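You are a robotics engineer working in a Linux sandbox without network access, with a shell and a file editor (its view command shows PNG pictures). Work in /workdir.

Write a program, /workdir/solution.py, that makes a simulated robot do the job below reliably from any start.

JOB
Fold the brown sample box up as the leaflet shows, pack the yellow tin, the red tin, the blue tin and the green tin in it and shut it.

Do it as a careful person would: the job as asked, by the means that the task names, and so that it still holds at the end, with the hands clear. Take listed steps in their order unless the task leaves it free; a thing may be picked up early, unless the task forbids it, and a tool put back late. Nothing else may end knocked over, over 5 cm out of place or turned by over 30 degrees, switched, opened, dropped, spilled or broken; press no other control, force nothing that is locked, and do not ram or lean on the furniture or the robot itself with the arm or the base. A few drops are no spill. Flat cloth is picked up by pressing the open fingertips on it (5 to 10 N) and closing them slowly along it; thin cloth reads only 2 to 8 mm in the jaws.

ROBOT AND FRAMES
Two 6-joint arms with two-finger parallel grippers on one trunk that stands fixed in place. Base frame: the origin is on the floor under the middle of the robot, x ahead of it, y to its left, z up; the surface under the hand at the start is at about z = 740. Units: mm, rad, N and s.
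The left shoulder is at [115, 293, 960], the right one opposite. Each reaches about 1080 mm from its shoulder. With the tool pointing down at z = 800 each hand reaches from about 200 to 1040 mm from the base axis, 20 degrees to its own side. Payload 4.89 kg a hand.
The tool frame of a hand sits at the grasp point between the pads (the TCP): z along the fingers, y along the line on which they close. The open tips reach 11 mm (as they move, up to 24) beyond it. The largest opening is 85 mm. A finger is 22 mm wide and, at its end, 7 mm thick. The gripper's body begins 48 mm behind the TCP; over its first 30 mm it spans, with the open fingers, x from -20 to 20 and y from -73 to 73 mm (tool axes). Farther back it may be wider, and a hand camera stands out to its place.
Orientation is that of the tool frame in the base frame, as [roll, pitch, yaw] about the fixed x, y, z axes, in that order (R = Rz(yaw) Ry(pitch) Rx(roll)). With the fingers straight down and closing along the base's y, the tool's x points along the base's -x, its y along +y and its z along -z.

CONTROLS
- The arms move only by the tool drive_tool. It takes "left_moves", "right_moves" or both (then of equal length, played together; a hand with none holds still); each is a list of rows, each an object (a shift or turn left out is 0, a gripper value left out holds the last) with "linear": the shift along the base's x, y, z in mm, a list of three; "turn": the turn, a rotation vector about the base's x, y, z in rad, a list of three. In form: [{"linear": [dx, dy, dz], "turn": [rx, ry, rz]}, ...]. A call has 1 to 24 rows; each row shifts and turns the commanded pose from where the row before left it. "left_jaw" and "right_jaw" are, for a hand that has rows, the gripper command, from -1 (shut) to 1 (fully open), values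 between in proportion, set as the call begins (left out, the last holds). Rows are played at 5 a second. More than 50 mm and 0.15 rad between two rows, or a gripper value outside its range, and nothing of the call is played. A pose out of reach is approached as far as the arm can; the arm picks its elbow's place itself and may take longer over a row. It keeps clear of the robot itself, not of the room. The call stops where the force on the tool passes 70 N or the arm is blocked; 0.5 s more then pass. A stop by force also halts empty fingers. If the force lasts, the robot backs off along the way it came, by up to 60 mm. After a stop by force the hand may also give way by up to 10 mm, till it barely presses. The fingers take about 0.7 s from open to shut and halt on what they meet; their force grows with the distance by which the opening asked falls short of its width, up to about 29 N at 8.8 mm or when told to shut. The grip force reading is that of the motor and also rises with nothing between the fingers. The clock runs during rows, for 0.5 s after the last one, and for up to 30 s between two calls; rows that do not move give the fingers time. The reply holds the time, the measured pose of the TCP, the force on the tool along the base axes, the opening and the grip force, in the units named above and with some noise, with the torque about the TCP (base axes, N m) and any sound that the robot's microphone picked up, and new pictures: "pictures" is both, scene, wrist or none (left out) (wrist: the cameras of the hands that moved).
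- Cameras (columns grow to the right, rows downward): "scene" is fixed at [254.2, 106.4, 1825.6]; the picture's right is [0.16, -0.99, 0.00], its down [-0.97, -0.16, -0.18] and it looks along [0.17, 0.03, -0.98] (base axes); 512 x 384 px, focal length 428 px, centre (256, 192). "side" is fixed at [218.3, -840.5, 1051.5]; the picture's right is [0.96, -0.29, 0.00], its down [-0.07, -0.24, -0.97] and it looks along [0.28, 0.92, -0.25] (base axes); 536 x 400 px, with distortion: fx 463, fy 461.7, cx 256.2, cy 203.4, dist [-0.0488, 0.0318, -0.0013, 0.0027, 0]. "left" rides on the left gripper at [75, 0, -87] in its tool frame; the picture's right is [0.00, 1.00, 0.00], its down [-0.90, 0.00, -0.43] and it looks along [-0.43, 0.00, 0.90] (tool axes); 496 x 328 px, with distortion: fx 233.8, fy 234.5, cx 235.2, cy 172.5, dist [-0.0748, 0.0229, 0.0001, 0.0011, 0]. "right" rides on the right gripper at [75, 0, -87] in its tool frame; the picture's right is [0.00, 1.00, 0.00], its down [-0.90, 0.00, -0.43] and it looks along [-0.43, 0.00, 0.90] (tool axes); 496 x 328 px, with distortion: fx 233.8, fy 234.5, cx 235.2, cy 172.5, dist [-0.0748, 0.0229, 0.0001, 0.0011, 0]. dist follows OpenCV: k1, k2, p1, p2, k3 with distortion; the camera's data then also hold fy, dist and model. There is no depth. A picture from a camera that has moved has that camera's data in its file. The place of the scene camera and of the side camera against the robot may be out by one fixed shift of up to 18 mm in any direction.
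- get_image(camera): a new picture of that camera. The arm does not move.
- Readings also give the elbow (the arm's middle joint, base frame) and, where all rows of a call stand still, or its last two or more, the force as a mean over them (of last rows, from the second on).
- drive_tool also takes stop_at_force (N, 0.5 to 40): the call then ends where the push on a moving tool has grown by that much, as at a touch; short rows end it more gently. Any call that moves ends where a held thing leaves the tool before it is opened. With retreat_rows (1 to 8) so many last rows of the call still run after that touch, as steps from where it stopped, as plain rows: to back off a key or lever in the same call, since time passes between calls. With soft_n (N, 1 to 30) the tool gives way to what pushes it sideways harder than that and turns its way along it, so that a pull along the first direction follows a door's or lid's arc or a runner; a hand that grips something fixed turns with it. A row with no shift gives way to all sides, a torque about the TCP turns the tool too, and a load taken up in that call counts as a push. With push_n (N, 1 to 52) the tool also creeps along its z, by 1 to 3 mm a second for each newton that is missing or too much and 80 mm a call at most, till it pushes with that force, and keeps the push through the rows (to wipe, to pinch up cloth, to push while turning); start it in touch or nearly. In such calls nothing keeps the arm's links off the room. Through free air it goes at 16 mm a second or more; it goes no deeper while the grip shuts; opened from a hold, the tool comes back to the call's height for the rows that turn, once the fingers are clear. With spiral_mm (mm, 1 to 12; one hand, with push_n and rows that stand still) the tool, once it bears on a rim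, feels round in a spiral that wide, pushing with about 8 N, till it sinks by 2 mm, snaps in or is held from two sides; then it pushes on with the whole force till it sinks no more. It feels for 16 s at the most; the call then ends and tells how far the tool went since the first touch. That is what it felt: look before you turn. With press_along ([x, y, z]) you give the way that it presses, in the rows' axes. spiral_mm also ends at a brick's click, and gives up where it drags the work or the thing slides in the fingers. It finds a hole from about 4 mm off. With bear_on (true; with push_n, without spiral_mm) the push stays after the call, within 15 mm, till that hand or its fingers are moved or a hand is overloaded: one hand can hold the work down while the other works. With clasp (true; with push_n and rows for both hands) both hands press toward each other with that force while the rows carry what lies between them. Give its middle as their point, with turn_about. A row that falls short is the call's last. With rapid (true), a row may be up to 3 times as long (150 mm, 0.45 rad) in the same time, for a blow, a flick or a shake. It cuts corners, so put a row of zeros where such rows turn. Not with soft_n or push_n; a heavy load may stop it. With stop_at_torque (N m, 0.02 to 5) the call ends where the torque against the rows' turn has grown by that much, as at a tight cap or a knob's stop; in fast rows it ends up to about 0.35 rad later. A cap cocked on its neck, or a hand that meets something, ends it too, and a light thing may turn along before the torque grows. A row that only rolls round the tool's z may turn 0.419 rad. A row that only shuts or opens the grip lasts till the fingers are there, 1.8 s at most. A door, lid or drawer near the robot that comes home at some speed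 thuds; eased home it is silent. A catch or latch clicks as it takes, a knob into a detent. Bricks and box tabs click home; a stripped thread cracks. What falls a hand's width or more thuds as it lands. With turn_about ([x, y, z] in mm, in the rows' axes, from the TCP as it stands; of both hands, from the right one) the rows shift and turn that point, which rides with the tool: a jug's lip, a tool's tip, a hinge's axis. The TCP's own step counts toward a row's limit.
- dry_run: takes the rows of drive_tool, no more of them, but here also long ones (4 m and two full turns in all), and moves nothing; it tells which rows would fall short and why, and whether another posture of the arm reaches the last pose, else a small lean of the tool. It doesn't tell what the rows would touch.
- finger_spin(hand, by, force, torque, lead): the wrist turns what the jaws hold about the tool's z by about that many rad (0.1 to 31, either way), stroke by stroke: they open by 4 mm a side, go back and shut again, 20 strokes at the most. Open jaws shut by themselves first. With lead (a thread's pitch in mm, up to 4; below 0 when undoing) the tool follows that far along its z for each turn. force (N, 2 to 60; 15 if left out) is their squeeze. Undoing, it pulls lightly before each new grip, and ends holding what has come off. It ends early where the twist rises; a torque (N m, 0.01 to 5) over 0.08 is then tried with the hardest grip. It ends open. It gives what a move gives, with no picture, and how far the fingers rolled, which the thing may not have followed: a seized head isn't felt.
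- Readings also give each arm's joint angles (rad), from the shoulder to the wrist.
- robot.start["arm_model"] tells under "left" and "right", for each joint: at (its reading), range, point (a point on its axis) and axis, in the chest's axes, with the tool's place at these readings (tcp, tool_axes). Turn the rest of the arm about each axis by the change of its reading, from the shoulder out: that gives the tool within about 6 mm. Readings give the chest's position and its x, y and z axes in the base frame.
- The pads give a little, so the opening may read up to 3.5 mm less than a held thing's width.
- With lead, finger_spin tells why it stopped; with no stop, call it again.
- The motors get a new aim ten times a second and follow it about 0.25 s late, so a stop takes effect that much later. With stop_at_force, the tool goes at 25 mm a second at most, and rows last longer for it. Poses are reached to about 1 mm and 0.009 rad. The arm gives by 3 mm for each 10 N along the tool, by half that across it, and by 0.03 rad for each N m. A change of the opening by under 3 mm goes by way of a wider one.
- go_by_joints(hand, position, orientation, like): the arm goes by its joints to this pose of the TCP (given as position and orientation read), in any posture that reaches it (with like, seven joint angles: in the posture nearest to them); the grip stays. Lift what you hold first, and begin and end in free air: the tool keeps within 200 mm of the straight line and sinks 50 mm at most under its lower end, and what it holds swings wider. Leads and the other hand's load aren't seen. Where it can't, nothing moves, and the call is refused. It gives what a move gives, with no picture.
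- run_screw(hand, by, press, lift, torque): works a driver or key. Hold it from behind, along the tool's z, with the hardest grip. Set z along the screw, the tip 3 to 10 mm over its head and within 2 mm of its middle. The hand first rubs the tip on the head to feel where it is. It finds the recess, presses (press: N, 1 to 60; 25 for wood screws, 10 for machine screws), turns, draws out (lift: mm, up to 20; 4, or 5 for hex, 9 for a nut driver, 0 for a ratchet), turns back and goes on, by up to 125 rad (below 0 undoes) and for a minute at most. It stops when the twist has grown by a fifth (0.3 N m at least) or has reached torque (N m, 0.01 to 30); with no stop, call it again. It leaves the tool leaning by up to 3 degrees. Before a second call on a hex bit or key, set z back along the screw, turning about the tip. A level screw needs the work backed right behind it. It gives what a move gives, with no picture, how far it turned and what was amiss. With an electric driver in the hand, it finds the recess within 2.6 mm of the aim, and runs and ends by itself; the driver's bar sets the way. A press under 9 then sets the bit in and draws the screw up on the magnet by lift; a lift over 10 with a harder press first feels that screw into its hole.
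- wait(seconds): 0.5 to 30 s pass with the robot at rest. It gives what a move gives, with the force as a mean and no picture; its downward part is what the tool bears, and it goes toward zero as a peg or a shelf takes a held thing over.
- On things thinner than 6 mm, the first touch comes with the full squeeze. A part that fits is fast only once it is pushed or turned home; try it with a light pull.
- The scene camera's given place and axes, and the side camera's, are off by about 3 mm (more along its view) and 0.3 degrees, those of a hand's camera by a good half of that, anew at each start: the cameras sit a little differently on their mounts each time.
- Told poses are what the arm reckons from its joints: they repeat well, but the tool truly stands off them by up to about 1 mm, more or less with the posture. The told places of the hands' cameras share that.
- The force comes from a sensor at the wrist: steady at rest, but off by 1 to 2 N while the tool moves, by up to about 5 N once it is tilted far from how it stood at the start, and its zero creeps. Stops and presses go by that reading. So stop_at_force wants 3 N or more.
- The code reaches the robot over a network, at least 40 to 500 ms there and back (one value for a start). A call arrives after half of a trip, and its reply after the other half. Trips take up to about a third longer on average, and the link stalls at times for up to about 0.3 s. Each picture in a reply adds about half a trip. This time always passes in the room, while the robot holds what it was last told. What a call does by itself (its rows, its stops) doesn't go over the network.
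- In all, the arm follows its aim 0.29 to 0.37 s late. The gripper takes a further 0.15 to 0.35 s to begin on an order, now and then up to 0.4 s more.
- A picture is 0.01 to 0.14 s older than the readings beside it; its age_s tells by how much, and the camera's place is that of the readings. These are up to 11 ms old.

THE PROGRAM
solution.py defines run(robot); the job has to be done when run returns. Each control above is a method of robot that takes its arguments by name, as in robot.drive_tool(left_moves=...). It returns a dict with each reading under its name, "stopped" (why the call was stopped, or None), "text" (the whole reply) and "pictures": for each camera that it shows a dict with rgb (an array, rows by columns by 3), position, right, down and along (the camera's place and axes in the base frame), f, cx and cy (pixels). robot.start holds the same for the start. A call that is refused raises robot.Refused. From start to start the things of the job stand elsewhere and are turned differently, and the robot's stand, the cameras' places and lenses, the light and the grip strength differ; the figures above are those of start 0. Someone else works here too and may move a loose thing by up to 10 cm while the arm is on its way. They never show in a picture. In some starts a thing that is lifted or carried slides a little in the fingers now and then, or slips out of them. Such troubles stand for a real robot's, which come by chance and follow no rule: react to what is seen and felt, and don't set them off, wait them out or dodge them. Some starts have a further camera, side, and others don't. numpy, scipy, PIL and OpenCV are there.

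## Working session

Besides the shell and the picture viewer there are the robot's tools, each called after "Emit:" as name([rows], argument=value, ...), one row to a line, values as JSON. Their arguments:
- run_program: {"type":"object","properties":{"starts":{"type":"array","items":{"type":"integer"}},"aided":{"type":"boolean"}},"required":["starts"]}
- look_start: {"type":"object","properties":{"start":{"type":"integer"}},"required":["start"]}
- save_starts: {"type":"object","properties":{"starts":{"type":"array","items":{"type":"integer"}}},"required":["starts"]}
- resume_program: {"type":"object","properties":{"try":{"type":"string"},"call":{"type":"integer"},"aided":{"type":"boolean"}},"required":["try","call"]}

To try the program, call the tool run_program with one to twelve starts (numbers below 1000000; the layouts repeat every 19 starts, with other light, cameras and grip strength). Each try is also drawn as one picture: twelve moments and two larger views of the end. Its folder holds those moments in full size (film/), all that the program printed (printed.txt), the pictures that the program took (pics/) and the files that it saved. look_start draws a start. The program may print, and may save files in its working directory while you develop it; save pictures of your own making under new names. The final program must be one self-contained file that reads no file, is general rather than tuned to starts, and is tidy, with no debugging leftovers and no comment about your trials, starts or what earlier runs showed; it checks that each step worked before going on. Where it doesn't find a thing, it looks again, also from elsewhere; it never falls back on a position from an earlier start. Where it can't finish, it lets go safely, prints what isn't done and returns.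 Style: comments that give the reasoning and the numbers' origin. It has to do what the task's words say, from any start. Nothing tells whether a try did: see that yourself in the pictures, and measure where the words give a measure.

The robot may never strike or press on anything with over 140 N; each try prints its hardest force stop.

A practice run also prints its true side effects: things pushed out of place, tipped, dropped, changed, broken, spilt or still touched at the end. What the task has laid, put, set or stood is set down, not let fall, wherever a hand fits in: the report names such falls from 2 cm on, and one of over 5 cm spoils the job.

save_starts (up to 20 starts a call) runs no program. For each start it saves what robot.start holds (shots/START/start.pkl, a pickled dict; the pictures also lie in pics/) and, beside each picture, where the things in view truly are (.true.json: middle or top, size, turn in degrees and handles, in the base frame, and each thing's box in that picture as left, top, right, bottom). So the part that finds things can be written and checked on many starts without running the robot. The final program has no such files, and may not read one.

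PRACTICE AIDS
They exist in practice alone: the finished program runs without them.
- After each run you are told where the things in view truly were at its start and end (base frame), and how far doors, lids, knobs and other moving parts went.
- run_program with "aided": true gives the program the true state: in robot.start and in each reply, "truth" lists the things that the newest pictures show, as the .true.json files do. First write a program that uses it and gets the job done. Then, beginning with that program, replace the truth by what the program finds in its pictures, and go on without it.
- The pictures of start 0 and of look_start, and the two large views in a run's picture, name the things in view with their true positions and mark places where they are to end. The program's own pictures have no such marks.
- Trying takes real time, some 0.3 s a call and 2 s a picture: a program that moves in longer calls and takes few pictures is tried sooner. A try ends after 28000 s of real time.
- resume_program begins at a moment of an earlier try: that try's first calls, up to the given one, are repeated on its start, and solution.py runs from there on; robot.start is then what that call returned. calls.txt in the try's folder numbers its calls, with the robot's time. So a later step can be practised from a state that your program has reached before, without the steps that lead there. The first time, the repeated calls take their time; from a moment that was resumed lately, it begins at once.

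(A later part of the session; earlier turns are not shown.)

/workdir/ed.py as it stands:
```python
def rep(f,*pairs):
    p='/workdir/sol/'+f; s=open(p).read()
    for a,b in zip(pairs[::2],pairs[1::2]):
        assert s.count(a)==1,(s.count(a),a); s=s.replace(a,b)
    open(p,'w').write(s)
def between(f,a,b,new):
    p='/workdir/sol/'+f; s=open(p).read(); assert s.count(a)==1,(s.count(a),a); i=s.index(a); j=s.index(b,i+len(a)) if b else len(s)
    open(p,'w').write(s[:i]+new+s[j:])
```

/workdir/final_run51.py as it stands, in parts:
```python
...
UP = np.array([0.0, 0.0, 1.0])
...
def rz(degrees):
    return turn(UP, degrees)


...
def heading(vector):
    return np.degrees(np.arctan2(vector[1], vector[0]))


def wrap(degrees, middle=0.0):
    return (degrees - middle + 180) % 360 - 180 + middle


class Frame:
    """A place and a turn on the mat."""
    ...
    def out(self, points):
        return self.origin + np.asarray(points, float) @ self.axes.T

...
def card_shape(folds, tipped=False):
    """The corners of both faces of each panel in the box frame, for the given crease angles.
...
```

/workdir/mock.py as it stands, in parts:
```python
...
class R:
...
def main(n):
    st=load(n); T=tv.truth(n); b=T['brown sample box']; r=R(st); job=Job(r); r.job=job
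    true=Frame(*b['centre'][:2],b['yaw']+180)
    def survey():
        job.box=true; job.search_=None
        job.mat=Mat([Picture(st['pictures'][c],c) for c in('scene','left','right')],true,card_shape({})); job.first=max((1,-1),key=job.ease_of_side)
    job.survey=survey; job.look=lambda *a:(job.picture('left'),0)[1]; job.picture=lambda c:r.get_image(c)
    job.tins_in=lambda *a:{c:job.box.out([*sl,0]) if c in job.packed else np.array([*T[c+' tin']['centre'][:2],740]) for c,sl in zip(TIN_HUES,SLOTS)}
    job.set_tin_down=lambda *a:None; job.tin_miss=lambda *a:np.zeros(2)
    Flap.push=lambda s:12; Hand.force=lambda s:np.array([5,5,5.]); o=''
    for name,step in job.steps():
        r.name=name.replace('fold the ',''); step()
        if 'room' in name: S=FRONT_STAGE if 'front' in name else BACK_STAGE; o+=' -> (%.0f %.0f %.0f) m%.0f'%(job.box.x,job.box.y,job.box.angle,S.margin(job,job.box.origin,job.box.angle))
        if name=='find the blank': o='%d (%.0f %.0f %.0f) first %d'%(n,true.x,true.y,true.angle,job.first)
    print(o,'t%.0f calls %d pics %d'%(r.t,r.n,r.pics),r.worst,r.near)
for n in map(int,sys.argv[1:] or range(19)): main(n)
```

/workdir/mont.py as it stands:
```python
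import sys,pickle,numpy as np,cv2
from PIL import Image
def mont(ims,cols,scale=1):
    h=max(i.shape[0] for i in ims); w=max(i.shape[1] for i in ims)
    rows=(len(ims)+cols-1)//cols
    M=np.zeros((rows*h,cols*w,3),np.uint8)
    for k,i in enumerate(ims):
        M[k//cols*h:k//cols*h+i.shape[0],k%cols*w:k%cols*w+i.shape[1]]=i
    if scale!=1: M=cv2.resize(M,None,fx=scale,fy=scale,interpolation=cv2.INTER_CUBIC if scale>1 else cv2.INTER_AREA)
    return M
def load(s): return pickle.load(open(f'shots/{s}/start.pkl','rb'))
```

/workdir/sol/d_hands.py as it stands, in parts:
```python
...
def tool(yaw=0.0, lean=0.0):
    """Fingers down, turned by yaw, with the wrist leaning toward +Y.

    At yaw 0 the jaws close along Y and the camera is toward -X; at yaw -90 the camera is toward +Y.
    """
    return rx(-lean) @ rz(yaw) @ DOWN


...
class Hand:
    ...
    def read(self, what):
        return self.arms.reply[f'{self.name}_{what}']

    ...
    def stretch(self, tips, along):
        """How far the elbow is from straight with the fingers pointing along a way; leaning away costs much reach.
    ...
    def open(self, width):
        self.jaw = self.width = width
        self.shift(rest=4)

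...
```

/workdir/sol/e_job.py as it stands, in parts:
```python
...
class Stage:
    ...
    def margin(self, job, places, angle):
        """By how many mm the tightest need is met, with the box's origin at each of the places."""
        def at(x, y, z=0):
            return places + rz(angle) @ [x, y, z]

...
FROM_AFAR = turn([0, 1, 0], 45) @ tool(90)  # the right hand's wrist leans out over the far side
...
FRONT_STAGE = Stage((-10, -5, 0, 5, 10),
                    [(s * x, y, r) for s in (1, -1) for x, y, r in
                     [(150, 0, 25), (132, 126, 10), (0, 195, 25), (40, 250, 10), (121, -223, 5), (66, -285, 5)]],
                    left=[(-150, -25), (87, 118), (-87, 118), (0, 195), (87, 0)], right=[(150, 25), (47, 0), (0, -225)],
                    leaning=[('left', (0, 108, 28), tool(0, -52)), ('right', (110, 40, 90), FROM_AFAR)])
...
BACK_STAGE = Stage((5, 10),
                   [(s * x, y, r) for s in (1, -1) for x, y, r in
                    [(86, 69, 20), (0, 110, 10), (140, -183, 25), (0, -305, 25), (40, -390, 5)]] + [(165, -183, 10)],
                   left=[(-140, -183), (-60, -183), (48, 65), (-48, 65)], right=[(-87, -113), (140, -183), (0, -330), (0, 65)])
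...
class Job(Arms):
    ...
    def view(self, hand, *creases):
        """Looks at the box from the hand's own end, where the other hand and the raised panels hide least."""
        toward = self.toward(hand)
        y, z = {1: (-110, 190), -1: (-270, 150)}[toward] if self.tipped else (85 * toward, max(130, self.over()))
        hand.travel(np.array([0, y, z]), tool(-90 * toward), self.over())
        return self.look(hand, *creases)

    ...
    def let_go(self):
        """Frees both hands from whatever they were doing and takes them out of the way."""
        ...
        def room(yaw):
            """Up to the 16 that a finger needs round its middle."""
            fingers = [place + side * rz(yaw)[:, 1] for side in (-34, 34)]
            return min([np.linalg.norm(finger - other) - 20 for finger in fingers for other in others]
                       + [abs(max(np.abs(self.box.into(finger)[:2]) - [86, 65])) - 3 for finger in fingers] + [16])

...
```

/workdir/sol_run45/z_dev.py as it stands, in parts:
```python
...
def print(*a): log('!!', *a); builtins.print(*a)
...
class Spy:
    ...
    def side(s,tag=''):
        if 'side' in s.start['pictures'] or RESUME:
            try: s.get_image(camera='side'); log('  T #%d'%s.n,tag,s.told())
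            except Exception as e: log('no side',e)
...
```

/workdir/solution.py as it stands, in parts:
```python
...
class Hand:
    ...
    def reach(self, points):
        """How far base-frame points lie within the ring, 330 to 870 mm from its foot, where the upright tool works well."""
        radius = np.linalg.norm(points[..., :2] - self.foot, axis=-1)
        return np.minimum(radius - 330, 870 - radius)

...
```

```bash
cd /workdir && python - <<'E'
import json,pickle,numpy as np,solution as S
from mont import load
class R: start=load(0)
job=S.Job(R)
j=json.load(open('runs/051_start381/pics/154_left.json')); r=np.array(j['right']); ang=S.heading(r); print(ang)
for a in(ang,ang+180):
    a=S.wrap(a)
    if abs(a)<90:
        o=np.array(j['position'])-S.rz(a)@[0,160,0]; f=S.Frame(o[0],o[1],a); print(f.x,f.y,a,job.left.stretch(f.out([0,108,28]),f.axes@S.tool(0,-52)[:,2]),job.right.stretch(f.out([110,40,90]),f.axes@S.FROM_AFAR[:,2]))
E
sed -n '124,146p' runs/051_start381/calls.txt | tr '\n' ';'; cat sol/e_job.py | sed -n '1,50p'
```

```text
9.956864358826786
507.96507314900157 -257.1901130390495 9.956864358826778 -12.93973191604789 110.93266355074275
124 275.8 s get_image;125 280.2 s drive_tool;126 281.7 s drive_tool;127 284.2 s drive_tool;128 287.7 s drive_tool;129 289.8 s drive_tool;130 291.3 s drive_tool;131 292.8 s drive_tool;132 293.9 s drive_tool;133 295.1 s drive_tool;134 296.2 s drive_tool;135 297.2 s drive_tool;136 298.3 s drive_tool;137 299.3 s drive_tool;138 300.1 s drive_tool;139 304.2 s drive_tool;140 306.9 s drive_tool;141 309.8 s drive_tool;142 309.9 s get_image;143 311.7 s drive_tool;144 314.1 s drive_tool;145 315.6 s drive_tool;146 315.6 s get_image;

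# ---------------------------------------------------------------- the job

class Stage:
    """What a part of the job needs of the box's place, in the box frame.

    spots are (X, Y, free radius) on the mat; left and right are the (X, Y) over which those wrists work.
    leaning are the (hand, fingertips, tool axes) at which a tool leans farthest from its arm.
    """

    def __init__(self, angles, spots, left, right, leaning=()):
        self.angles, self.spots, self.work, self.leaning = angles, spots, {'left': left, 'right': right}, leaning

    def margin(self, job, places, angle):
        """By how many mm the tightest need is met, with the box's origin at each of the places."""
        def at(x, y, z=0):
            return places + rz(angle) @ [x, y, z]

        return np.min([job.mat.room(at(x, y)) - radius for x, y, radius in self.spots]
                      + [hand.reach(at(x, y)) for hand in job.hands for x, y in self.work[hand.name]]
                      + [getattr(job, name).stretch(at(*tip), rz(angle) @ axes[:, 2]) - 15 for name, tip, axes in self.leaning], 0)

    def best_frame(self, job):
        """The box's present frame if that will do, else a near one with room to spare."""
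        here = job.box.origin
        if self.angles[0] - 2 <= job.box.angle <= self.angles[-1] + 2 and self.margin(job, here, job.box.angle) > 3:
            return job.box
        places = np.mgrid[330:680:5, -400:100:5, TABLE:TABLE + 1].reshape(3, -1).T
        scores = np.array([np.minimum(self.margin(job, places, a), 25) - 0.02 * np.linalg.norm(places - here, axis=1)
                           for a in self.angles])
        a, k = np.unravel_index(scores.argmax(), scores.shape)
        return Frame(*places[k, :2], self.angles[a])


FROM_AFAR = turn([0, 1, 0], 45) @ tool(90)  # the right hand's wrist leans out over the far side

# The fingers come down some 20 beyond each free edge, and lie low in front of the front wall to roll it.
FRONT_STAGE = Stage((-10, -5, 0, 5, 10),
                    [(s * x, y, r) for s in (1, -1) for x, y, r in
                     [(150, 0, 25), (132, 126, 10), (0, 195, 25), (40, 250, 10), (121, -223, 5), (66, -285, 5)]],
                    left=[(-150, -25), (87, 118), (-87, 118), (0, 195), (87, 0)], right=[(150, 25), (47, 0), (0, -225)],
                    leaning=[('left', (0, 108, 28), tool(0, -52)), ('right', (110, 40, 90), FROM_AFAR)])
# Turned a little to the left, the box keeps the right wrist out of line with its elbow when the tool lies level.
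BACK_STAGE = Stage((5, 10),
                   [(s * x, y, r) for s in (1, -1) for x, y, r in
                    [(86, 69, 20), (0, 110, 10), (140, -183, 25), (0, -305, 25), (40, -390, 5)]] + [(165, -183, 10)],
                   left=[(-140, -183), (-60, -183), (48, 65), (-48, 65)], right=[(-87, -113), (140, -183), (0, -330), (0, 65)])

FRONT_WALL = 65.5  # Y of the middle of the finished front wall, which is 9.5 thick
```

```bash
cd /workdir && cat > mc.py <<'E'
# Monte Carlo of the kinematic mock: random start frames, and random accepted (also marginal) stage frames
import sys
src=open('mock.py').read().replace("for n in map(int,sys.argv[1:] or range(19)): main(n)","")
src=src.replace("    def survey():\n        job.box=true;","    def survey():\n        job.box=true;").replace("job.first=max((1,-1),key=job.ease_of_side)","job.box=start_frame(job,true); job.first=max((1,-1),key=job.ease_of_side)")
src=src.replace("        if 'room' in name: S=","        if 'room' in name: job.box=marginal(job,FRONT_STAGE if 'front' in name else BACK_STAGE)\n        if 'room' in name: S=").replace("(n,true.x,true.y,true.angle,job.first)","(n,job.box.x,job.box.y,job.box.angle,job.first)")
exec(src)
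def start_frame(job,true):
    c=np.vstack(card_shape({})); base=job.mat.room(true.out(c)).min()
    for _ in range(300):
        f=Frame(true.x+rng.uniform(-70,70),true.y+rng.uniform(-70,70),rng.uniform(-35,35))
        if rng.random()<.15: f=Frame(*f.out([0,-112,0])[:2],f.angle+180)
        if job.mat.room(f.out(c)).min()>min(base,0)-10: return f
    return true
def marginal(job,S):
    for _ in range(400):
        f=Frame(job.box.x+rng.uniform(-70,70),job.box.y+rng.uniform(-70,70),rng.uniform(S.angles[0]-2,S.angles[-1]+2))
        if 0<S.margin(job,f.origin,f.angle)<15: return f
    return job.box
for seed in range(int(sys.argv[1]),int(sys.argv[2])):
    rng=np.random.default_rng(seed)
    try: main(seed%19)
    except Exception as e: print(seed,'EXC',repr(e))
    sys.stdout.flush()
E
(NEAR=8 timeout 560 python mc.py 0 38 > v/m1.txt 2>&1 &  NEAR=8 timeout 560 python mc.py 38 76 > v/m2.txt 2>&1; wait); cat v/m1.txt v/m2.txt | wc -l; cat v/m1.txt v/m2.txt | sed "s/'far back ear in': ([0-9], [^)]*),\? \?//; s/'far wing in': ([0-9], [^)]*),\? \?//; s/ t[0-9]* calls.*pics [0-9]*//" | grep -v '{} {}$'
```

```text
76
2 (320 -126 4) first 1 -> (391 -101 -2) m7 -> (392 5 10) m10 {('first side up', 'r', 'r'): 64, ('make room for the front', 'r', 'r'): 64} {}
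15 (397 -146 169) first -1 -> (383 -146 11) m5 -> (344 11 9) m5 {('shut the lid', 'l', 'r'): 66} {}
14 (383 -157 29) first 1 -> (383 -228 7) m5 -> (395 -79 4) m9 {} {'second side up': (2, 'w2', 'up', 'fold_side'), }
15 (461 -42 -15) first -1 -> (439 -52 -8) m5 -> (355 18 7) m10 {('shut the lid', 'l', 'r'): 52} {}
```

```bash
cd /workdir && python - <<'E'
from ed import rep
rep('e_job.py','''                   left=[(-140, -183), (-60, -183), (48, 65), (-48, 65)], right=[(-87, -113), (140, -183), (0, -330), (0, 65)])''',
'''                   left=[(-140, -183), (-60, -183), (48, 65), (-48, 65), (0, 270)],
                   right=[(-87, -113), (140, -183), (0, -330), (0, 65)])''')
E
cat > extra.py <<'E'

def run(robot):
    sp=Spy(robot); job=Job(sp); sp.job=job
    job.box=Frame(508,-257.2,10)
    job.folds.update({'front wall':44,'wall top':52,'inner wall':14})
    for s in(1,-1): job.folds.update({('side',s):85,('front ear',s):86})
    builtins.print([l for l in robot.start['text'].split('\n') if 'reach' in l or 'pressing' in l])
    job.right.pressing=(0,-40); job.right.pose=(job.right.pose[0]-10*UP,job.right.pose[1]); job.right.jaw=job.right.width=25; job.left.jaw=0
    sp.side()
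    try: job.let_go()
    except Trouble as t: builtins.print(t)
    job.view(job.left,'front wall','wall top')
    builtins.print(open('log.txt').read())
E
./mk dev
```

```text
1452 solution.py
```

Emit:
resume_program(try="051_start381", call=128)

```text
start 381: the program ran to its end; ended at 305 s after 8 calls; force stops 0; side effects: none; picture: runs/053_start381/film.png
truly, at the start (base frame, mm): brown sample box middle [547.0, -184.0, 741.0], turned 149.0 degrees; yellow tin middle [632.0, 115.0, 754.0], turned 82.0 degrees; brown sample box inside top [547.0, -186.0, 743.0], turned 149.0 degrees; red tin middle [567.0, 85.0, 754.0], turned 96.0 degrees; blue tin middle [496.0, 87.0, 754.0], turned 110.0 degrees; green tin middle [432.0, 58.0, 754.0], turned 124.0 degrees; brown sample box left back ear middle [595.0, -320.0, 741.0], turned to 0.0 degrees (shut 90.0, open 0.0); brown sample box left side middle [643.0, -240.0, 741.0], turned to 0.0 degrees (shut 90.0, open 0.0); brown sample box left lid wing middle [540.0, -394.0, 741.0], turned to 0.0 degrees (shut 90.0, open 0.0); sample box leaflet middle [865.0, -209.0, 873.0], turned -94.0 degrees; brown sample box back wall middle [500.0, -264.0, 741.0], turned to -0.0 degrees (shut 90.0, open 0.0); brown sample box left front ear middle [691.0, -158.0, 741.0], turned to -0.0 degrees (shut 90.0, open 0.0); brown sample box lid middle [455.0, -340.0, 741.0], turned to 0.0 degrees (shut 90.0, open 0.0); yellow t-shirt middle [761.0, -580.0, 775.0], its own corners (two of the hem, then the upper outer ends) [[842.0, -585.0, 742.0], [766.0, -603.0, 741.0], [745.0, -482.0, 741.0], [822.0, -653.0, 743.0]], the middle of its top edge [669.0, -527.0, 742.0], 17% lying open; brown sample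 box front wall middle [595.0, -104.0, 741.0], turned to -0.0 degrees (shut 90.0, open 0.0); brown sample box lid flap middle [413.0, -412.0, 741.0], turned to 0.0 degrees (shut 90.0, open 0.0)
truly, at the end (base frame, mm): brown sample box middle [506.0, -256.0, 741.0], turned -170.0 degrees; yellow tin middle [632.0, 115.0, 754.0], turned 82.0 degrees; brown sample box inside top [506.0, -258.0, 743.0], turned -170.0 degrees; red tin middle [567.0, 85.0, 754.0], turned 96.0 degrees; blue tin middle [496.0, 87.0, 754.0], turned 110.0 degrees; green tin middle [432.0, 58.0, 754.0], turned 124.0 degrees; brown sample box inner wall middle [488.0, -153.0, 804.0], turned to 9.5 degrees (shut 90.0, open 0.0); brown sample box wall top middle [488.0, -153.0, 777.0], turned to 39.8 degrees (shut 90.0, open 0.0); brown sample box front wall middle [491.0, -170.0, 758.0], turned to 42.5 degrees (shut 90.0, open 0.0); brown sample box left front ear middle [555.0, -180.0, 769.0], turned to 89.0 degrees (shut 90.0, open 0.0); brown sample box right front ear middle [436.0, -201.0, 768.0], turned to 89.1 degrees (shut 90.0, open 0.0); brown sample box left side middle [594.0, -241.0, 765.0], turned to 82.3 degrees (shut 90.0, open 0.0); brown sample box right side middle [419.0, -271.0, 766.0], turned to 84.7 degrees (shut 90.0, open 0.0); brown sample box back wall middle [522.0, -348.0, 742.0], turned to 0.1 degrees (shut 90.0, open 0.0); brown sample box left back ear middle [610.0, -332.0, 765.0], turned to -0.8 degrees (shut 90.0, open 0.0); blue sieve middle [585.0, -777.0, 755.0], turned -120.0 degrees
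truly, parts that move: brown sample box left back ear turns from 90 (shut) to 0 (open) degrees: 0 at the start, -9.3 to 0.4 on the way, -0.8 at the end; brown sample box left side turns from 90 (shut) to 0 (open) degrees: 0 at the start, 0 to 139 on the way, 82.3 at the end; brown sample box left lid wing turns from 90 (shut) to 0 (open) degrees: 0 at the start, 0 to 0.2 on the way, 0.2 at the end; brown sample box back wall turns from 90 (shut) to 0 (open) degrees: -0 at the start, -0 to 1.7 on the way, 0.1 at the end; brown sample box left front ear turns from 90 (shut) to 0 (open) degrees: -0 at the start, -9.3 to 160.6 on the way, 89 at the end; brown sample box lid turns from 90 (shut) to 0 (open) degrees: 0 at the start, -0.3 to 0.2 on the way, -0.1 at the end; brown sample box front wall turns from 90 (shut) to 0 (open) degrees: -0 at the start, -0.1 to 86.8 on the way, 42.5 at the end; brown sample box lid flap turns from 90 (shut) to 0 (open) degrees: 0 at the start, 0 to 0 on the way, -0 at the end
['left hand out of reach, approached as far as the arm can: row 14 (row 14: joint 3 at its end (1 is at the shoulder); short by 2.0 mm and 0.052 rad)', 'right_still pressing with: 30']
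#1 t290 open:537/let_go |l [  0.4 111.3  29.5] F[0 0 3] w18.1 o[-2  0 30]  
#2 t292 rise:575/let_go |l [ -0.3 111.6 117.2] F[0 0 0] w18.1 o[-2 -1 30]  
#3 t296 stand_by:830/let_go |l [ 31.1 400.  148.8] F[0 0 0] w18.1 o[-2 -2 30]  
#4 t297 lift_off:594/rise |r [ -2.2 -37.5  25.1] F[-1 -1 -2] w24.8  
#5 t299 rise:575/let_go |r [ -2.7 -37.4 118.5] F[ 0  0 -1] w24.8  
#6 t302 stand_by:830/let_go |r [-107.2 -388.   149.9] F[ 0  1 -1] w24.8  
#7 t305 travel:568/view |l [ -0.5  84.4 128.4] F[0 0 0] w18.1  
  L #8 left (504.2 -255.0 9.9) gap 4.6 n214 0.95   FW=44~0 WT=35~0 | T
```

```bash
cd /workdir && rm -f extra.py && ./mk final && NEAR=8 python mock.py 2 9 15 && python -m pyflakes solution.py; awk 'length>130' solution.py
```

```text
1355 solution.py
2 (352 -148 146) first -1 -> (400 -150 5) m25 -> (390 -50 5) m25 t754 calls 283 pics 48 {} {'far back ear in': (3, 'w3', 'cam', 'fold_ear'), 'far wing in': (6, 'cam', 'w2', 'fold')}
9 (501 -57 7) first -1 -> (470 -80 -10) m25 -> (455 -35 5) m25 t740 calls 282 pics 48 {} {'far back ear in': (3, 'w3', 'cam', 'fold_ear'), 'far wing in': (6, 'cam', 'w2', 'fold')}
15 (391 -80 29) first 1 -> (405 -80 0) m25 -> (405 -40 5) m25 t741 calls 282 pics 48 {} {'far back ear in': (4, 'w3', 'cam', 'fold_ear'), 'far wing in': (6, 'cam', 'w2', 'fold')}
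                      + [getattr(job, name).stretch(at(*tip), rz(angle) @ axes[:, 2]) - 15 for name, tip, axes in self.leaning], 0)
python3.13: No module named pyflakes
```

Emit:
run_program(starts=[329,321,381])

```text
start 329: the program ran to its end; ended at 825 s after 385 calls; force stops 0; side effects: none; picture: runs/054_start329/film.png
truly, at the start (base frame, mm): brown sample box middle [482.0, -109.0, 741.0], turned 161.0 degrees; yellow tin middle [391.0, 212.0, 754.0], turned -123.0 degrees; brown sample box inside top [481.0, -111.0, 743.0], turned 161.0 degrees; red tin middle [461.0, 212.0, 754.0], turned -109.0 degrees; blue tin middle [525.0, 181.0, 754.0], turned -95.0 degrees; green tin middle [596.0, 181.0, 754.0], turned -81.0 degrees; sample box leaflet middle [849.0, -145.0, 873.0], turned -89.0 degrees; brown sample box left back ear middle [557.0, -232.0, 741.0], turned to 0.0 degrees (shut 90.0, open 0.0); brown sample box left side middle [586.0, -144.0, 741.0], turned to 0.0 degrees (shut 90.0, open 0.0); brown sample box left lid wing middle [518.0, -315.0, 741.0], turned to 0.0 degrees (shut 90.0, open 0.0); brown sample box left front ear middle [617.0, -54.0, 741.0], turned to -0.0 degrees (shut 90.0, open 0.0); brown sample box back wall middle [452.0, -197.0, 741.0], turned to -0.0 degrees (shut 90.0, open 0.0); yellow t-shirt middle [761.0, -530.0, 775.0], its own corners (two of the hem, then the upper outer ends) [[842.0, -535.0, 742.0], [766.0, -553.0, 741.0], [745.0, -432.0, 741.0], [822.0, -603.0, 743.0]], the middle of its top edge [669.0, -477.0, 742.0], 17% lying open; brown sample box lid middle [424.0, -281.0, 741.0], turned to 0.0 degrees (shut 90.0, open 0.0); brown sample box front wall middle [511.0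, -21.0, 741.0], turned to -0.0 degrees (shut 90.0, open 0.0); brown sample box lid flap middle [397.0, -360.0, 741.0], turned to 0.0 degrees (shut 90.0, open 0.0)
truly, at the end (base frame, mm): brown sample box middle [504.0, -132.0, 741.0], turned -175.0 degrees; yellow tin middle [541.0, -157.0, 753.0], turned -175.0 degrees; brown sample box inside top [505.0, -134.0, 743.0], turned -175.0 degrees; red tin middle [475.0, -163.0, 753.0], turned -166.0 degrees; blue tin middle [536.0, -104.0, 753.0], turned -153.0 degrees; green tin middle [471.0, -110.0, 753.0], turned -141.0 degrees; sample tray middle [493.0, 196.0, 744.0], turned -103.0 degrees; brown sample box wall top middle [498.0, -66.0, 789.0], turned to 92.3 degrees (shut 90.0, open 0.0); brown sample box right back ear middle [451.0, -203.0, 766.0], turned to 89.4 degrees (shut 90.0, open 0.0); brown sample box back wall middle [511.0, -202.0, 766.0], turned to 87.3 degrees (shut 90.0, open 0.0); brown sample box front wall middle [498.0, -63.0, 766.0], turned to 89.4 degrees (shut 90.0, open 0.0); brown sample box inner wall middle [499.0, -70.0, 766.0], turned to 86.8 degrees (shut 90.0, open 0.0); brown sample box lid flap middle [499.0, -75.0, 771.0], turned to 87.5 degrees (shut 90.0, open 0.0); brown sample box right front ear middle [441.0, -72.0, 766.0], turned to 89.6 degrees (shut 90.0, open 0.0); brown sample box left front ear middle [555.0, -61.0, 766.0], turned to 89.6 degrees (shut 90.0, open 0.0); brown sample box left back ear middle [570.0, -192.0, 766.0], turned to 89.4 degrees (shut 90.0, open 0.0)
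truly, parts that move: brown sample box left back ear turns from 90 (shut) to 0 (open) degrees: 0 at the start, -12.8 to 158.2 on the way, 89.4 at the end; brown sample box left side turns from 90 (shut) to 0 (open) degrees: 0 at the start, 0 to 140.7 on the way, 89.7 at the end; brown sample box left lid wing turns from 90 (shut) to 0 (open) degrees: 0 at the start, 0 to 172 on the way, 96.9 at the end; brown sample box left front ear turns from 90 (shut) to 0 (open) degrees: -0 at the start, -12.8 to 160.8 on the way, 89.6 at the end; brown sample box back wall turns from 90 (shut) to 0 (open) degrees: -0 at the start, -0.8 to 90.6 on the way, 87.3 at the end; brown sample box lid turns from 90 (shut) to 0 (open) degrees: 0 at the start, -1.2 to 92 on the way, 92 at the end; brown sample box front wall turns from 90 (shut) to 0 (open) degrees: -0 at the start, -0.1 to 90.6 on the way, 89.4 at the end; brown sample box lid flap turns from 90 (shut) to 0 (open) degrees: 0 at the start, 0 to 110.3 on the way, 87.5 at the end
The box is folded, packed and shut.

start 321: the program ran to its end; ended at 999 s after 397 calls; force stops 0; side effects: none; picture: runs/054_start321/film.png
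truly, at the start (base frame, mm): brown sample box middle [489.0, -264.0, 741.0], turned 164.0 degrees; yellow tin middle [610.0, 207.0, 754.0], turned 67.0 degrees; brown sample box inside top [488.0, -265.0, 743.0], turned 164.0 degrees; red tin middle [540.0, 195.0, 754.0], turned 81.0 degrees; blue tin middle [472.0, 216.0, 754.0], turned 95.0 degrees; green tin middle [402.0, 204.0, 754.0], turned 109.0 degrees; sample tray middle [506.0, 206.0, 744.0], turned 87.0 degrees; brown sample box left front ear middle [621.0, -204.0, 741.0], turned to -0.0 degrees (shut 90.0, open 0.0); brown sample box front wall middle [515.0, -174.0, 741.0], turned to -0.0 degrees (shut 90.0, open 0.0); brown sample box wall top middle [523.0, -148.0, 741.0], turned to -0.0 degrees (shut 90.0, open 0.0); brown sample box inner wall middle [530.0, -122.0, 741.0], turned to -0.0 degrees (shut 90.0, open 0.0); brown sample box left side middle [595.0, -295.0, 741.0], turned to -0.0 degrees (shut 90.0, open 0.0); brown sample box right front ear middle [409.0, -142.0, 741.0], turned to -0.0 degrees (shut 90.0, open 0.0); brown sample box right side middle [383.0, -233.0, 741.0], turned to 0.0 degrees (shut 90.0, open 0.0); brown sample box left back ear middle [569.0, -384.0, 741.0], turned to 0.0 degrees (shut 90.0, open 0.0); brown sample box back wall middle [463.0, -353.0, 741.0], turned to -0.0 degrees (shut 90.0, open 0.0)
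truly, at the end (base frame, mm): brown sample box middle [527.0, -122.0, 741.0], turned -173.0 degrees; yellow tin middle [564.0, -146.0, 753.0], turned 1.0 degrees; brown sample box inside top [528.0, -124.0, 743.0], turned -173.0 degrees; red tin middle [499.0, -153.0, 753.0], turned 22.0 degrees; blue tin middle [558.0, -95.0, 753.0], turned 37.0 degrees; green tin middle [493.0, -102.0, 753.0], turned 57.0 degrees; sample tray middle [506.0, 206.0, 744.0], turned 87.0 degrees; brown sample box right back ear middle [476.0, -195.0, 766.0], turned to 89.4 degrees (shut 90.0, open 0.0); brown sample box wall top middle [520.0, -57.0, 790.0], turned to 89.7 degrees (shut 90.0, open 0.0); brown sample box back wall middle [535.0, -192.0, 766.0], turned to 87.3 degrees (shut 90.0, open 0.0); brown sample box front wall middle [520.0, -53.0, 766.0], turned to 89.4 degrees (shut 90.0, open 0.0); brown sample box right front ear middle [463.0, -63.0, 766.0], turned to 89.6 degrees (shut 90.0, open 0.0); brown sample box inner wall middle [520.0, -61.0, 766.0], turned to 89.5 degrees (shut 90.0, open 0.0); brown sample box lid flap middle [521.0, -65.0, 772.0], turned to 87.9 degrees (shut 90.0, open 0.0); brown sample box left front ear middle [577.0, -50.0, 765.0], turned to 89.6 degrees (shut 90.0, open 0.0); brown sample box left back ear middle [594.0, -181.0, 765.0], turned to 89.4 degrees (shut 90.0, open 0.0)
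truly, parts that move: brown sample box left front ear turns from 90 (shut) to 0 (open) degrees: -0 at the start, -13.7 to 160.6 on the way, 89.6 at the end; brown sample box front wall turns from 90 (shut) to 0 (open) degrees: -0 at the start, -0.1 to 90.6 on the way, 89.4 at the end; brown sample box wall top turns from 90 (shut) to 0 (open) degrees: -0 at the start, -0 to 98.5 on the way, 89.7 at the end; brown sample box inner wall turns from 90 (shut) to 0 (open) degrees: -0 at the start, -0 to 109.2 on the way, 89.5 at the end; brown sample box left side turns from 90 (shut) to 0 (open) degrees: -0 at the start, -0 to 141.1 on the way, 90.6 at the end; brown sample box right front ear turns from 90 (shut) to 0 (open) degrees: -0 at the start, -12.1 to 160.6 on the way, 89.6 at the end; brown sample box right side turns from 90 (shut) to 0 (open) degrees: 0 at the start, 0 to 140.3 on the way, 89.2 at the end; brown sample box left back ear turns from 90 (shut) to 0 (open) degrees: 0 at the start, -13.7 to 158.8 on the way, 89.4 at the end
The box is folded, packed and shut.

start 381: the program ran to its end; ended at 841 s after 392 calls; force stops 0; side effects: none; picture: runs/054_start381/film.png
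truly, at the start (base frame, mm): brown sample box middle [547.0, -184.0, 741.0], turned 149.0 degrees; yellow tin middle [632.0, 115.0, 754.0], turned 82.0 degrees; brown sample box inside top [547.0, -186.0, 743.0], turned 149.0 degrees; red tin middle [567.0, 85.0, 754.0], turned 96.0 degrees; blue tin middle [496.0, 87.0, 754.0], turned 110.0 degrees; green tin middle [432.0, 58.0, 754.0], turned 124.0 degrees; brown sample box left back ear middle [595.0, -320.0, 741.0], turned to 0.0 degrees (shut 90.0, open 0.0); brown sample box left side middle [643.0, -240.0, 741.0], turned to 0.0 degrees (shut 90.0, open 0.0); brown sample box left lid wing middle [540.0, -394.0, 741.0], turned to 0.0 degrees (shut 90.0, open 0.0); sample box leaflet middle [865.0, -209.0, 873.0], turned -94.0 degrees; brown sample box back wall middle [500.0, -264.0, 741.0], turned to -0.0 degrees (shut 90.0, open 0.0); brown sample box left front ear middle [691.0, -158.0, 741.0], turned to -0.0 degrees (shut 90.0, open 0.0); brown sample box lid middle [455.0, -340.0, 741.0], turned to 0.0 degrees (shut 90.0, open 0.0); yellow t-shirt middle [761.0, -580.0, 775.0], its own corners (two of the hem, then the upper outer ends) [[842.0, -585.0, 742.0], [766.0, -603.0, 741.0], [745.0, -482.0, 741.0], [822.0, -653.0, 743.0]], the middle of its top edge [669.0, -527.0, 742.0], 17% lying open; brown sample box front wall middle [595.0, -104.0, 741.0], turned to -0.0 degrees (shut 90.0, open 0.0); brown sample box lid flap middle [413.0, -412.0, 741.0], turned to 0.0 degrees (shut 90.0, open 0.0)
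truly, at the end (base frame, mm): brown sample box middle [485.0, -147.0, 741.0], turned -175.0 degrees; yellow tin middle [519.0, -171.0, 753.0], turned 25.0 degrees; brown sample box inside top [485.0, -149.0, 743.0], turned -175.0 degrees; red tin middle [457.0, -178.0, 753.0], turned 45.0 degrees; blue tin middle [514.0, -120.0, 753.0], turned 63.0 degrees; green tin middle [451.0, -127.0, 753.0], turned 83.0 degrees; sample tray middle [532.0, 86.0, 744.0], turned 102.0 degrees; brown sample box wall top middle [479.0, -81.0, 789.0], turned to 90.7 degrees (shut 90.0, open 0.0); brown sample box back wall middle [491.0, -217.0, 766.0], turned to 87.3 degrees (shut 90.0, open 0.0); brown sample box right back ear middle [431.0, -218.0, 766.0], turned to 89.4 degrees (shut 90.0, open 0.0); brown sample box front wall middle [478.0, -78.0, 766.0], turned to 89.4 degrees (shut 90.0, open 0.0); brown sample box inner wall middle [479.0, -85.0, 766.0], turned to 88.5 degrees (shut 90.0, open 0.0); brown sample box left front ear middle [536.0, -76.0, 765.0], turned to 89.6 degrees (shut 90.0, open 0.0); brown sample box lid flap middle [479.0, -89.0, 771.0], turned to 87.4 degrees (shut 90.0, open 0.0); brown sample box right front ear middle [421.0, -87.0, 766.0], turned to 89.6 degrees (shut 90.0, open 0.0); brown sample box left back ear middle [550.0, -207.0, 765.0], turned to 89.4 degrees (shut 90.0, open 0.0)
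truly, parts that move: brown sample box left back ear turns from 90 (shut) to 0 (open) degrees: 0 at the start, -11.3 to 159 on the way, 89.4 at the end; brown sample box left side turns from 90 (shut) to 0 (open) degrees: 0 at the start, 0 to 140 on the way, 90.1 at the end; brown sample box left lid wing turns from 90 (shut) to 0 (open) degrees: 0 at the start, 0 to 172 on the way, 96.9 at the end; brown sample box back wall turns from 90 (shut) to 0 (open) degrees: -0 at the start, -0.9 to 90.6 on the way, 87.3 at the end; brown sample box left front ear turns from 90 (shut) to 0 (open) degrees: -0 at the start, -11.3 to 160.5 on the way, 89.6 at the end; brown sample box lid turns from 90 (shut) to 0 (open) degrees: 0 at the start, -0.7 to 92.1 on the way, 92.1 at the end; brown sample box front wall turns from 90 (shut) to 0 (open) degrees: -0 at the start, -0.1 to 90.6 on the way, 89.4 at the end; brown sample box lid flap turns from 90 (shut) to 0 (open) degrees: 0 at the start, 0 to 110.5 on the way, 87.4 at the end
The box is folded, packed and shut.
```

```bash
cd /workdir && python - <<'E'
from ed import rep
rep('e_job.py','''        return np.min([job.mat.room(at(x, y)) - radius for x, y, radius in self.spots]
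                      + [hand.reach(at(x, y)) for hand in job.hands for x, y in self.work[hand.name]]
                      + [getattr(job, name).stretch(at(*tip), rz(angle) @ axes[:, 2]) - 15 for name, tip, axes in self.leaning], 0)
''','''        margins = [job.mat.room(at(x, y)) - radius for x, y, radius in self.spots]
        margins += [hand.reach(at(x, y)) for hand in job.hands for x, y in self.work[hand.name]]
        for name, tip, axes in self.leaning:  # 15 is kept in hand, as the box may come to rest 12 off its goal
            margins.append(getattr(job, name).stretch(at(*tip), rz(angle) @ axes[:, 2]) - 15)
        return np.min(margins, 0)
''')
E
./mk final && NEAR=8 python mock.py 1 && awk 'length>130' solution.py; cp solution.py final_run55.py; rm -rf sol_run55; cp -r sol sol_run55
```

```text
1357 solution.py
1 (547 -184 -31) first -1 -> (505 -240 -10) m10 -> (495 -140 5) m26 t757 calls 284 pics 48 {} {'far back ear in': (4, 'w3', 'cam', 'fold_ear'), 'far wing in': (4, 'cam', 'w2', 'fold')}
```

Emit:
run_program(starts=[224,225,226,227,228,229,230,231,232,233,234,235])

```text
start 224: the program ran to its end; ended at 882 s after 425 calls; force stops 0; side effects: none; picture: runs/055_start224/film.png
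truly, at the start (base frame, mm): brown sample box middle [391.0, -80.0, 741.0], turned -151.0 degrees; yellow tin middle [251.0, 251.0, 754.0], turned -109.0 degrees; brown sample box inside top [392.0, -82.0, 743.0], turned -151.0 degrees; red tin middle [319.0, 269.0, 754.0], turned -95.0 degrees; blue tin middle [389.0, 254.0, 754.0], turned -81.0 degrees; green tin middle [457.0, 271.0, 754.0], turned -67.0 degrees; sample box leaflet middle [761.0, -119.0, 873.0], turned -102.0 degrees; brown sample box left side middle [488.0, -27.0, 741.0], turned to 0.0 degrees (shut 90.0, open 0.0); brown sample box left back ear middle [533.0, -109.0, 741.0], turned to 0.0 degrees (shut 90.0, open 0.0); brown sample box left front ear middle [443.0, 56.0, 741.0], turned to -0.0 degrees (shut 90.0, open 0.0); brown sample box left lid wing middle [567.0, -194.0, 741.0], turned to 0.0 degrees (shut 90.0, open 0.0); brown sample box back wall middle [436.0, -162.0, 741.0], turned to -0.0 degrees (shut 90.0, open 0.0); checked towel middle [676.0, 243.0, 760.0], its own corners [[719.0, 124.0, 741.0], [768.0, 179.0, 741.0], [569.0, 341.0, 743.0], [687.0, 235.0, 785.0]], 22% lying open; brown sample box front wall middle [347.0, 2.0, 741.0], turned to -0.0 degrees (shut 90.0, open 0.0); brown sample box lid middle [478.0, -240.0, 741.0], turned to -0.0 degrees (shut 90.0, open 0.0); brown sample box wall top middle [333.0, 26.0, 741.0], turned to -0.0 degrees (shut 90.0, open 0.0)
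truly, at the end (base frame, mm): brown sample box middle [407.0, -65.0, 741.0], turned -174.0 degrees; yellow tin middle [441.0, -92.0, 753.0], turned -161.0 degrees; brown sample box inside top [408.0, -67.0, 743.0], turned -174.0 degrees; red tin middle [376.0, -99.0, 753.0], turned -148.0 degrees; blue tin middle [436.0, -41.0, 753.0], turned -138.0 degrees; green tin middle [371.0, -48.0, 753.0], turned -129.0 degrees; sample tray middle [354.0, 261.0, 744.0], turned -89.0 degrees; yellow t-shirt middle [661.0, -480.0, 775.0], its own corners (two of the hem, then the upper outer ends) [[742.0, -485.0, 742.0], [666.0, -503.0, 741.0], [645.0, -382.0, 741.0], [722.0, -553.0, 743.0]], the middle of its top edge [569.0, -427.0, 742.0], 17% lying open; checked towel middle [676.0, 243.0, 760.0], its own corners [[719.0, 124.0, 741.0], [768.0, 179.0, 741.0], [569.0, 341.0, 743.0], [687.0, 235.0, 785.0]], 22% lying open; brown sample box left front ear middle [457.0, 6.0, 765.0], turned to 89.6 degrees (shut 90.0, open 0.0); brown sample box wall top middle [400.0, 0.0, 790.0], turned to 89.1 degrees (shut 90.0, open 0.0); brown sample box back wall middle [415.0, -135.0, 766.0], turned to 87.3 degrees (shut 90.0, open 0.0); brown sample box left back ear middle [474.0, -125.0, 765.0], turned to 89.4 degrees (shut 90.0, open 0.0); brown sample box front wall middle [400.0, 4.0, 766.0], turned to 89.4 degrees (shut 90.0, open 0.0); brown sample box inner wall middle [401.0, -3.0, 766.0], turned to 90.1 degrees (shut 90.0, open 0.0); brown sample box lid flap middle [401.0, -8.0, 772.0], turned to 87.8 degrees (shut 90.0, open 0.0)
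truly, parts that move: brown sample box left side turns from 90 (shut) to 0 (open) degrees: 0 at the start, 0 to 140.7 on the way, 90.1 at the end; brown sample box left back ear turns from 90 (shut) to 0 (open) degrees: 0 at the start, -12.8 to 158.6 on the way, 89.4 at the end; brown sample box left front ear turns from 90 (shut) to 0 (open) degrees: -0 at the start, -12.8 to 160 on the way, 89.6 at the end; brown sample box left lid wing turns from 90 (shut) to 0 (open) degrees: 0 at the start, 0 to 172 on the way, 96.7 at the end; brown sample box back wall turns from 90 (shut) to 0 (open) degrees: -0 at the start, -0.8 to 90.7 on the way, 87.3 at the end; brown sample box front wall turns from 90 (shut) to 0 (open) degrees: -0 at the start, -0.1 to 90.6 on the way, 89.4 at the end; brown sample box lid turns from 90 (shut) to 0 (open) degrees: -0 at the start, -0.6 to 91.6 on the way, 91.6 at the end; brown sample box wall top turns from 90 (shut) to 0 (open) degrees: -0 at the start, -0 to 98.3 on the way, 89.1 at the end
Trying to fold the far wing in: the edge slipped off the fingers
The box is folded, packed and shut.

start 225: the program ran to its end; ended at 856 s after 393 calls; force stops 0; side effects: none; picture: runs/055_start225/film.png
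truly, at the start (base frame, mm): brown sample box middle [518.0, -197.0, 741.0], turned -157.0 degrees; yellow tin middle [445.0, 164.0, 754.0], turned -133.0 degrees; brown sample box inside top [519.0, -199.0, 743.0], turned -157.0 degrees; red tin middle [515.0, 152.0, 754.0], turned -119.0 degrees; blue tin middle [572.0, 111.0, 754.0], turned -105.0 degrees; green tin middle [642.0, 99.0, 754.0], turned -91.0 degrees; brown sample box left lid wing middle [681.0, -328.0, 741.0], turned to 0.0 degrees (shut 90.0, open 0.0); sample box leaflet middle [861.0, -268.0, 873.0], turned -100.0 degrees; brown sample box left back ear middle [656.0, -240.0, 741.0], turned to 0.0 degrees (shut 90.0, open 0.0); brown sample box lid middle [588.0, -364.0, 741.0], turned to 0.0 degrees (shut 90.0, open 0.0); brown sample box back wall middle [554.0, -283.0, 741.0], turned to -0.0 degrees (shut 90.0, open 0.0); checked towel middle [826.0, 93.0, 760.0], its own corners [[869.0, -26.0, 741.0], [918.0, 29.0, 741.0], [719.0, 191.0, 743.0], [837.0, 85.0, 785.0]], 22% lying open; sample tray middle [544.0, 131.0, 744.0], turned -113.0 degrees; brown sample box left side middle [620.0, -154.0, 741.0], turned to 0.0 degrees (shut 90.0, open 0.0); brown sample box lid flap middle [620.0, -441.0, 741.0], turned to 0.0 degrees (shut 90.0, open 0.0); brown sample box right lid wing middle [497.0, -406.0, 741.0], turned to 0.0 degrees (shut 90.0, open 0.0)
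truly, at the end (base frame, mm): brown sample box middle [532.0, -121.0, 741.0], turned -175.0 degrees; yellow tin middle [566.0, -146.0, 753.0], turned 176.0 degrees; brown sample box inside top [532.0, -123.0, 743.0], turned -175.0 degrees; red tin middle [503.0, -152.0, 753.0], turned -173.0 degrees; blue tin middle [562.0, -96.0, 753.0], turned -158.0 degrees; green tin middle [497.0, -102.0, 753.0], turned -147.0 degrees; sample tray middle [544.0, 131.0, 744.0], turned -113.0 degrees; brown sample box right back ear middle [479.0, -192.0, 766.0], turned to 89.4 degrees (shut 90.0, open 0.0); brown sample box wall top middle [526.0, -55.0, 789.0], turned to 94.0 degrees (shut 90.0, open 0.0); brown sample box back wall middle [538.0, -191.0, 766.0], turned to 87.4 degrees (shut 90.0, open 0.0); brown sample box front wall middle [526.0, -52.0, 766.0], turned to 89.4 degrees (shut 90.0, open 0.0); brown sample box right front ear middle [469.0, -61.0, 766.0], turned to 89.6 degrees (shut 90.0, open 0.0); brown sample box inner wall middle [526.0, -59.0, 765.0], turned to 85.1 degrees (shut 90.0, open 0.0); brown sample box lid flap middle [527.0, -64.0, 770.0], turned to 87.0 degrees (shut 90.0, open 0.0); brown sample box left front ear middle [583.0, -50.0, 765.0], turned to 89.6 degrees (shut 90.0, open 0.0); brown sample box left back ear middle [597.0, -181.0, 765.0], turned to 89.4 degrees (shut 90.0, open 0.0)
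truly, parts that move: brown sample box left lid wing turns from 90 (shut) to 0 (open) degrees: 0 at the start, 0 to 172 on the way, 96.9 at the end; brown sample box left back ear turns from 90 (shut) to 0 (open) degrees: 0 at the start, -11 to 158.9 on the way, 89.4 at the end; brown sample box lid turns from 90 (shut) to 0 (open) degrees: 0 at the start, -1.2 to 92.6 on the way, 92.6 at the end; brown sample box back wall turns from 90 (shut) to 0 (open) degrees: -0 at the start, -0.8 to 90.7 on the way, 87.4 at the end; brown sample box left side turns from 90 (shut) to 0 (open) degrees: 0 at the start, 0 to 139.8 on the way, 90.3 at the end; brown sample box lid flap turns from 90 (shut) to 0 (open) degrees: 0 at the start, 0 to 111.3 on the way, 87 at the end; brown sample box right lid wing turns from 90 (shut) to 0 (open) degrees: 0 at the start, 0 to 172 on the way, 96.6 at the end; brown sample box right back ear turns from 90 (shut) to 0 (open) degrees: 0 at the start, -13.2 to 159.1 on the way, 89.4 at the end
The box is folded, packed and shut.

start 226: the program ran to its end; ended at 965 s after 387 calls; force stops 0; side effects: none; picture: runs/055_start226/film.png
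truly, at the start (base frame, mm): brown sample box middle [489.0, -264.0, 741.0], turned 164.0 degrees; yellow tin middle [610.0, 207.0, 754.0], turned 67.0 degrees; brown sample box inside top [488.0, -265.0, 743.0], turned 164.0 degrees; red tin middle [540.0, 195.0, 754.0], turned 81.0 degrees; blue tin middle [472.0, 216.0, 754.0], turned 95.0 degrees; green tin middle [402.0, 204.0, 754.0], turned 109.0 degrees; brown sample box left side middle [595.0, -295.0, 741.0], turned to -0.0 degrees (shut 90.0, open 0.0); sample tray middle [506.0, 206.0, 744.0], turned 87.0 degrees; brown sample box left back ear middle [569.0, -384.0, 741.0], turned to 0.0 degrees (shut 90.0, open 0.0); brown sample box left front ear middle [621.0, -204.0, 741.0], turned to -0.0 degrees (shut 90.0, open 0.0); brown sample box left lid wing middle [533.0, -469.0, 741.0], turned to 0.0 degrees (shut 90.0, open 0.0); brown sample box back wall middle [463.0, -353.0, 741.0], turned to -0.0 degrees (shut 90.0, open 0.0); brown sample box front wall middle [515.0, -174.0, 741.0], turned to -0.0 degrees (shut 90.0, open 0.0); brown sample box wall top middle [523.0, -148.0, 741.0], turned to -0.0 degrees (shut 90.0, open 0.0); yellow t-shirt middle [811.0, -530.0, 775.0], its own corners (two of the hem, then the upper outer ends) [[892.0, -534.0, 742.0], [816.0, -553.0, 741.0], [795.0, -431.0, 741.0], [872.0, -603.0, 743.0]], the middle of its top edge [720.0, -477.0, 742.0], 17% lying open; sample box leaflet middle [915.0, -174.0, 873.0], turned -99.0 degrees
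truly, at the end (base frame, mm): brown sample box middle [528.0, -119.0, 741.0], turned -173.0 degrees; yellow tin middle [562.0, -143.0, 753.0], turned 4.0 degrees; brown sample box inside top [528.0, -120.0, 743.0], turned -173.0 degrees; red tin middle [499.0, -151.0, 753.0], turned 23.0 degrees; blue tin middle [556.0, -93.0, 753.0], turned 37.0 degrees; green tin middle [493.0, -101.0, 753.0], turned 55.0 degrees; sample tray middle [506.0, 206.0, 744.0], turned 87.0 degrees; brown sample box right back ear middle [476.0, -191.0, 766.0], turned to 89.4 degrees (shut 90.0, open 0.0); brown sample box wall top middle [521.0, -53.0, 790.0], turned to 88.3 degrees (shut 90.0, open 0.0); brown sample box front wall middle [520.0, -50.0, 766.0], turned to 89.4 degrees (shut 90.0, open 0.0); brown sample box back wall middle [536.0, -188.0, 766.0], turned to 87.4 degrees (shut 90.0, open 0.0); brown sample box right front ear middle [463.0, -60.0, 766.0], turned to 89.6 degrees (shut 90.0, open 0.0); brown sample box inner wall middle [521.0, -57.0, 766.0], turned to 90.8 degrees (shut 90.0, open 0.0); brown sample box lid flap middle [522.0, -61.0, 770.0], turned to 87.2 degrees (shut 90.0, open 0.0); brown sample box left front ear middle [578.0, -46.0, 765.0], turned to 89.6 degrees (shut 90.0, open 0.0); brown sample box left back ear middle [595.0, -177.0, 765.0], turned to 89.4 degrees (shut 90.0, open 0.0)
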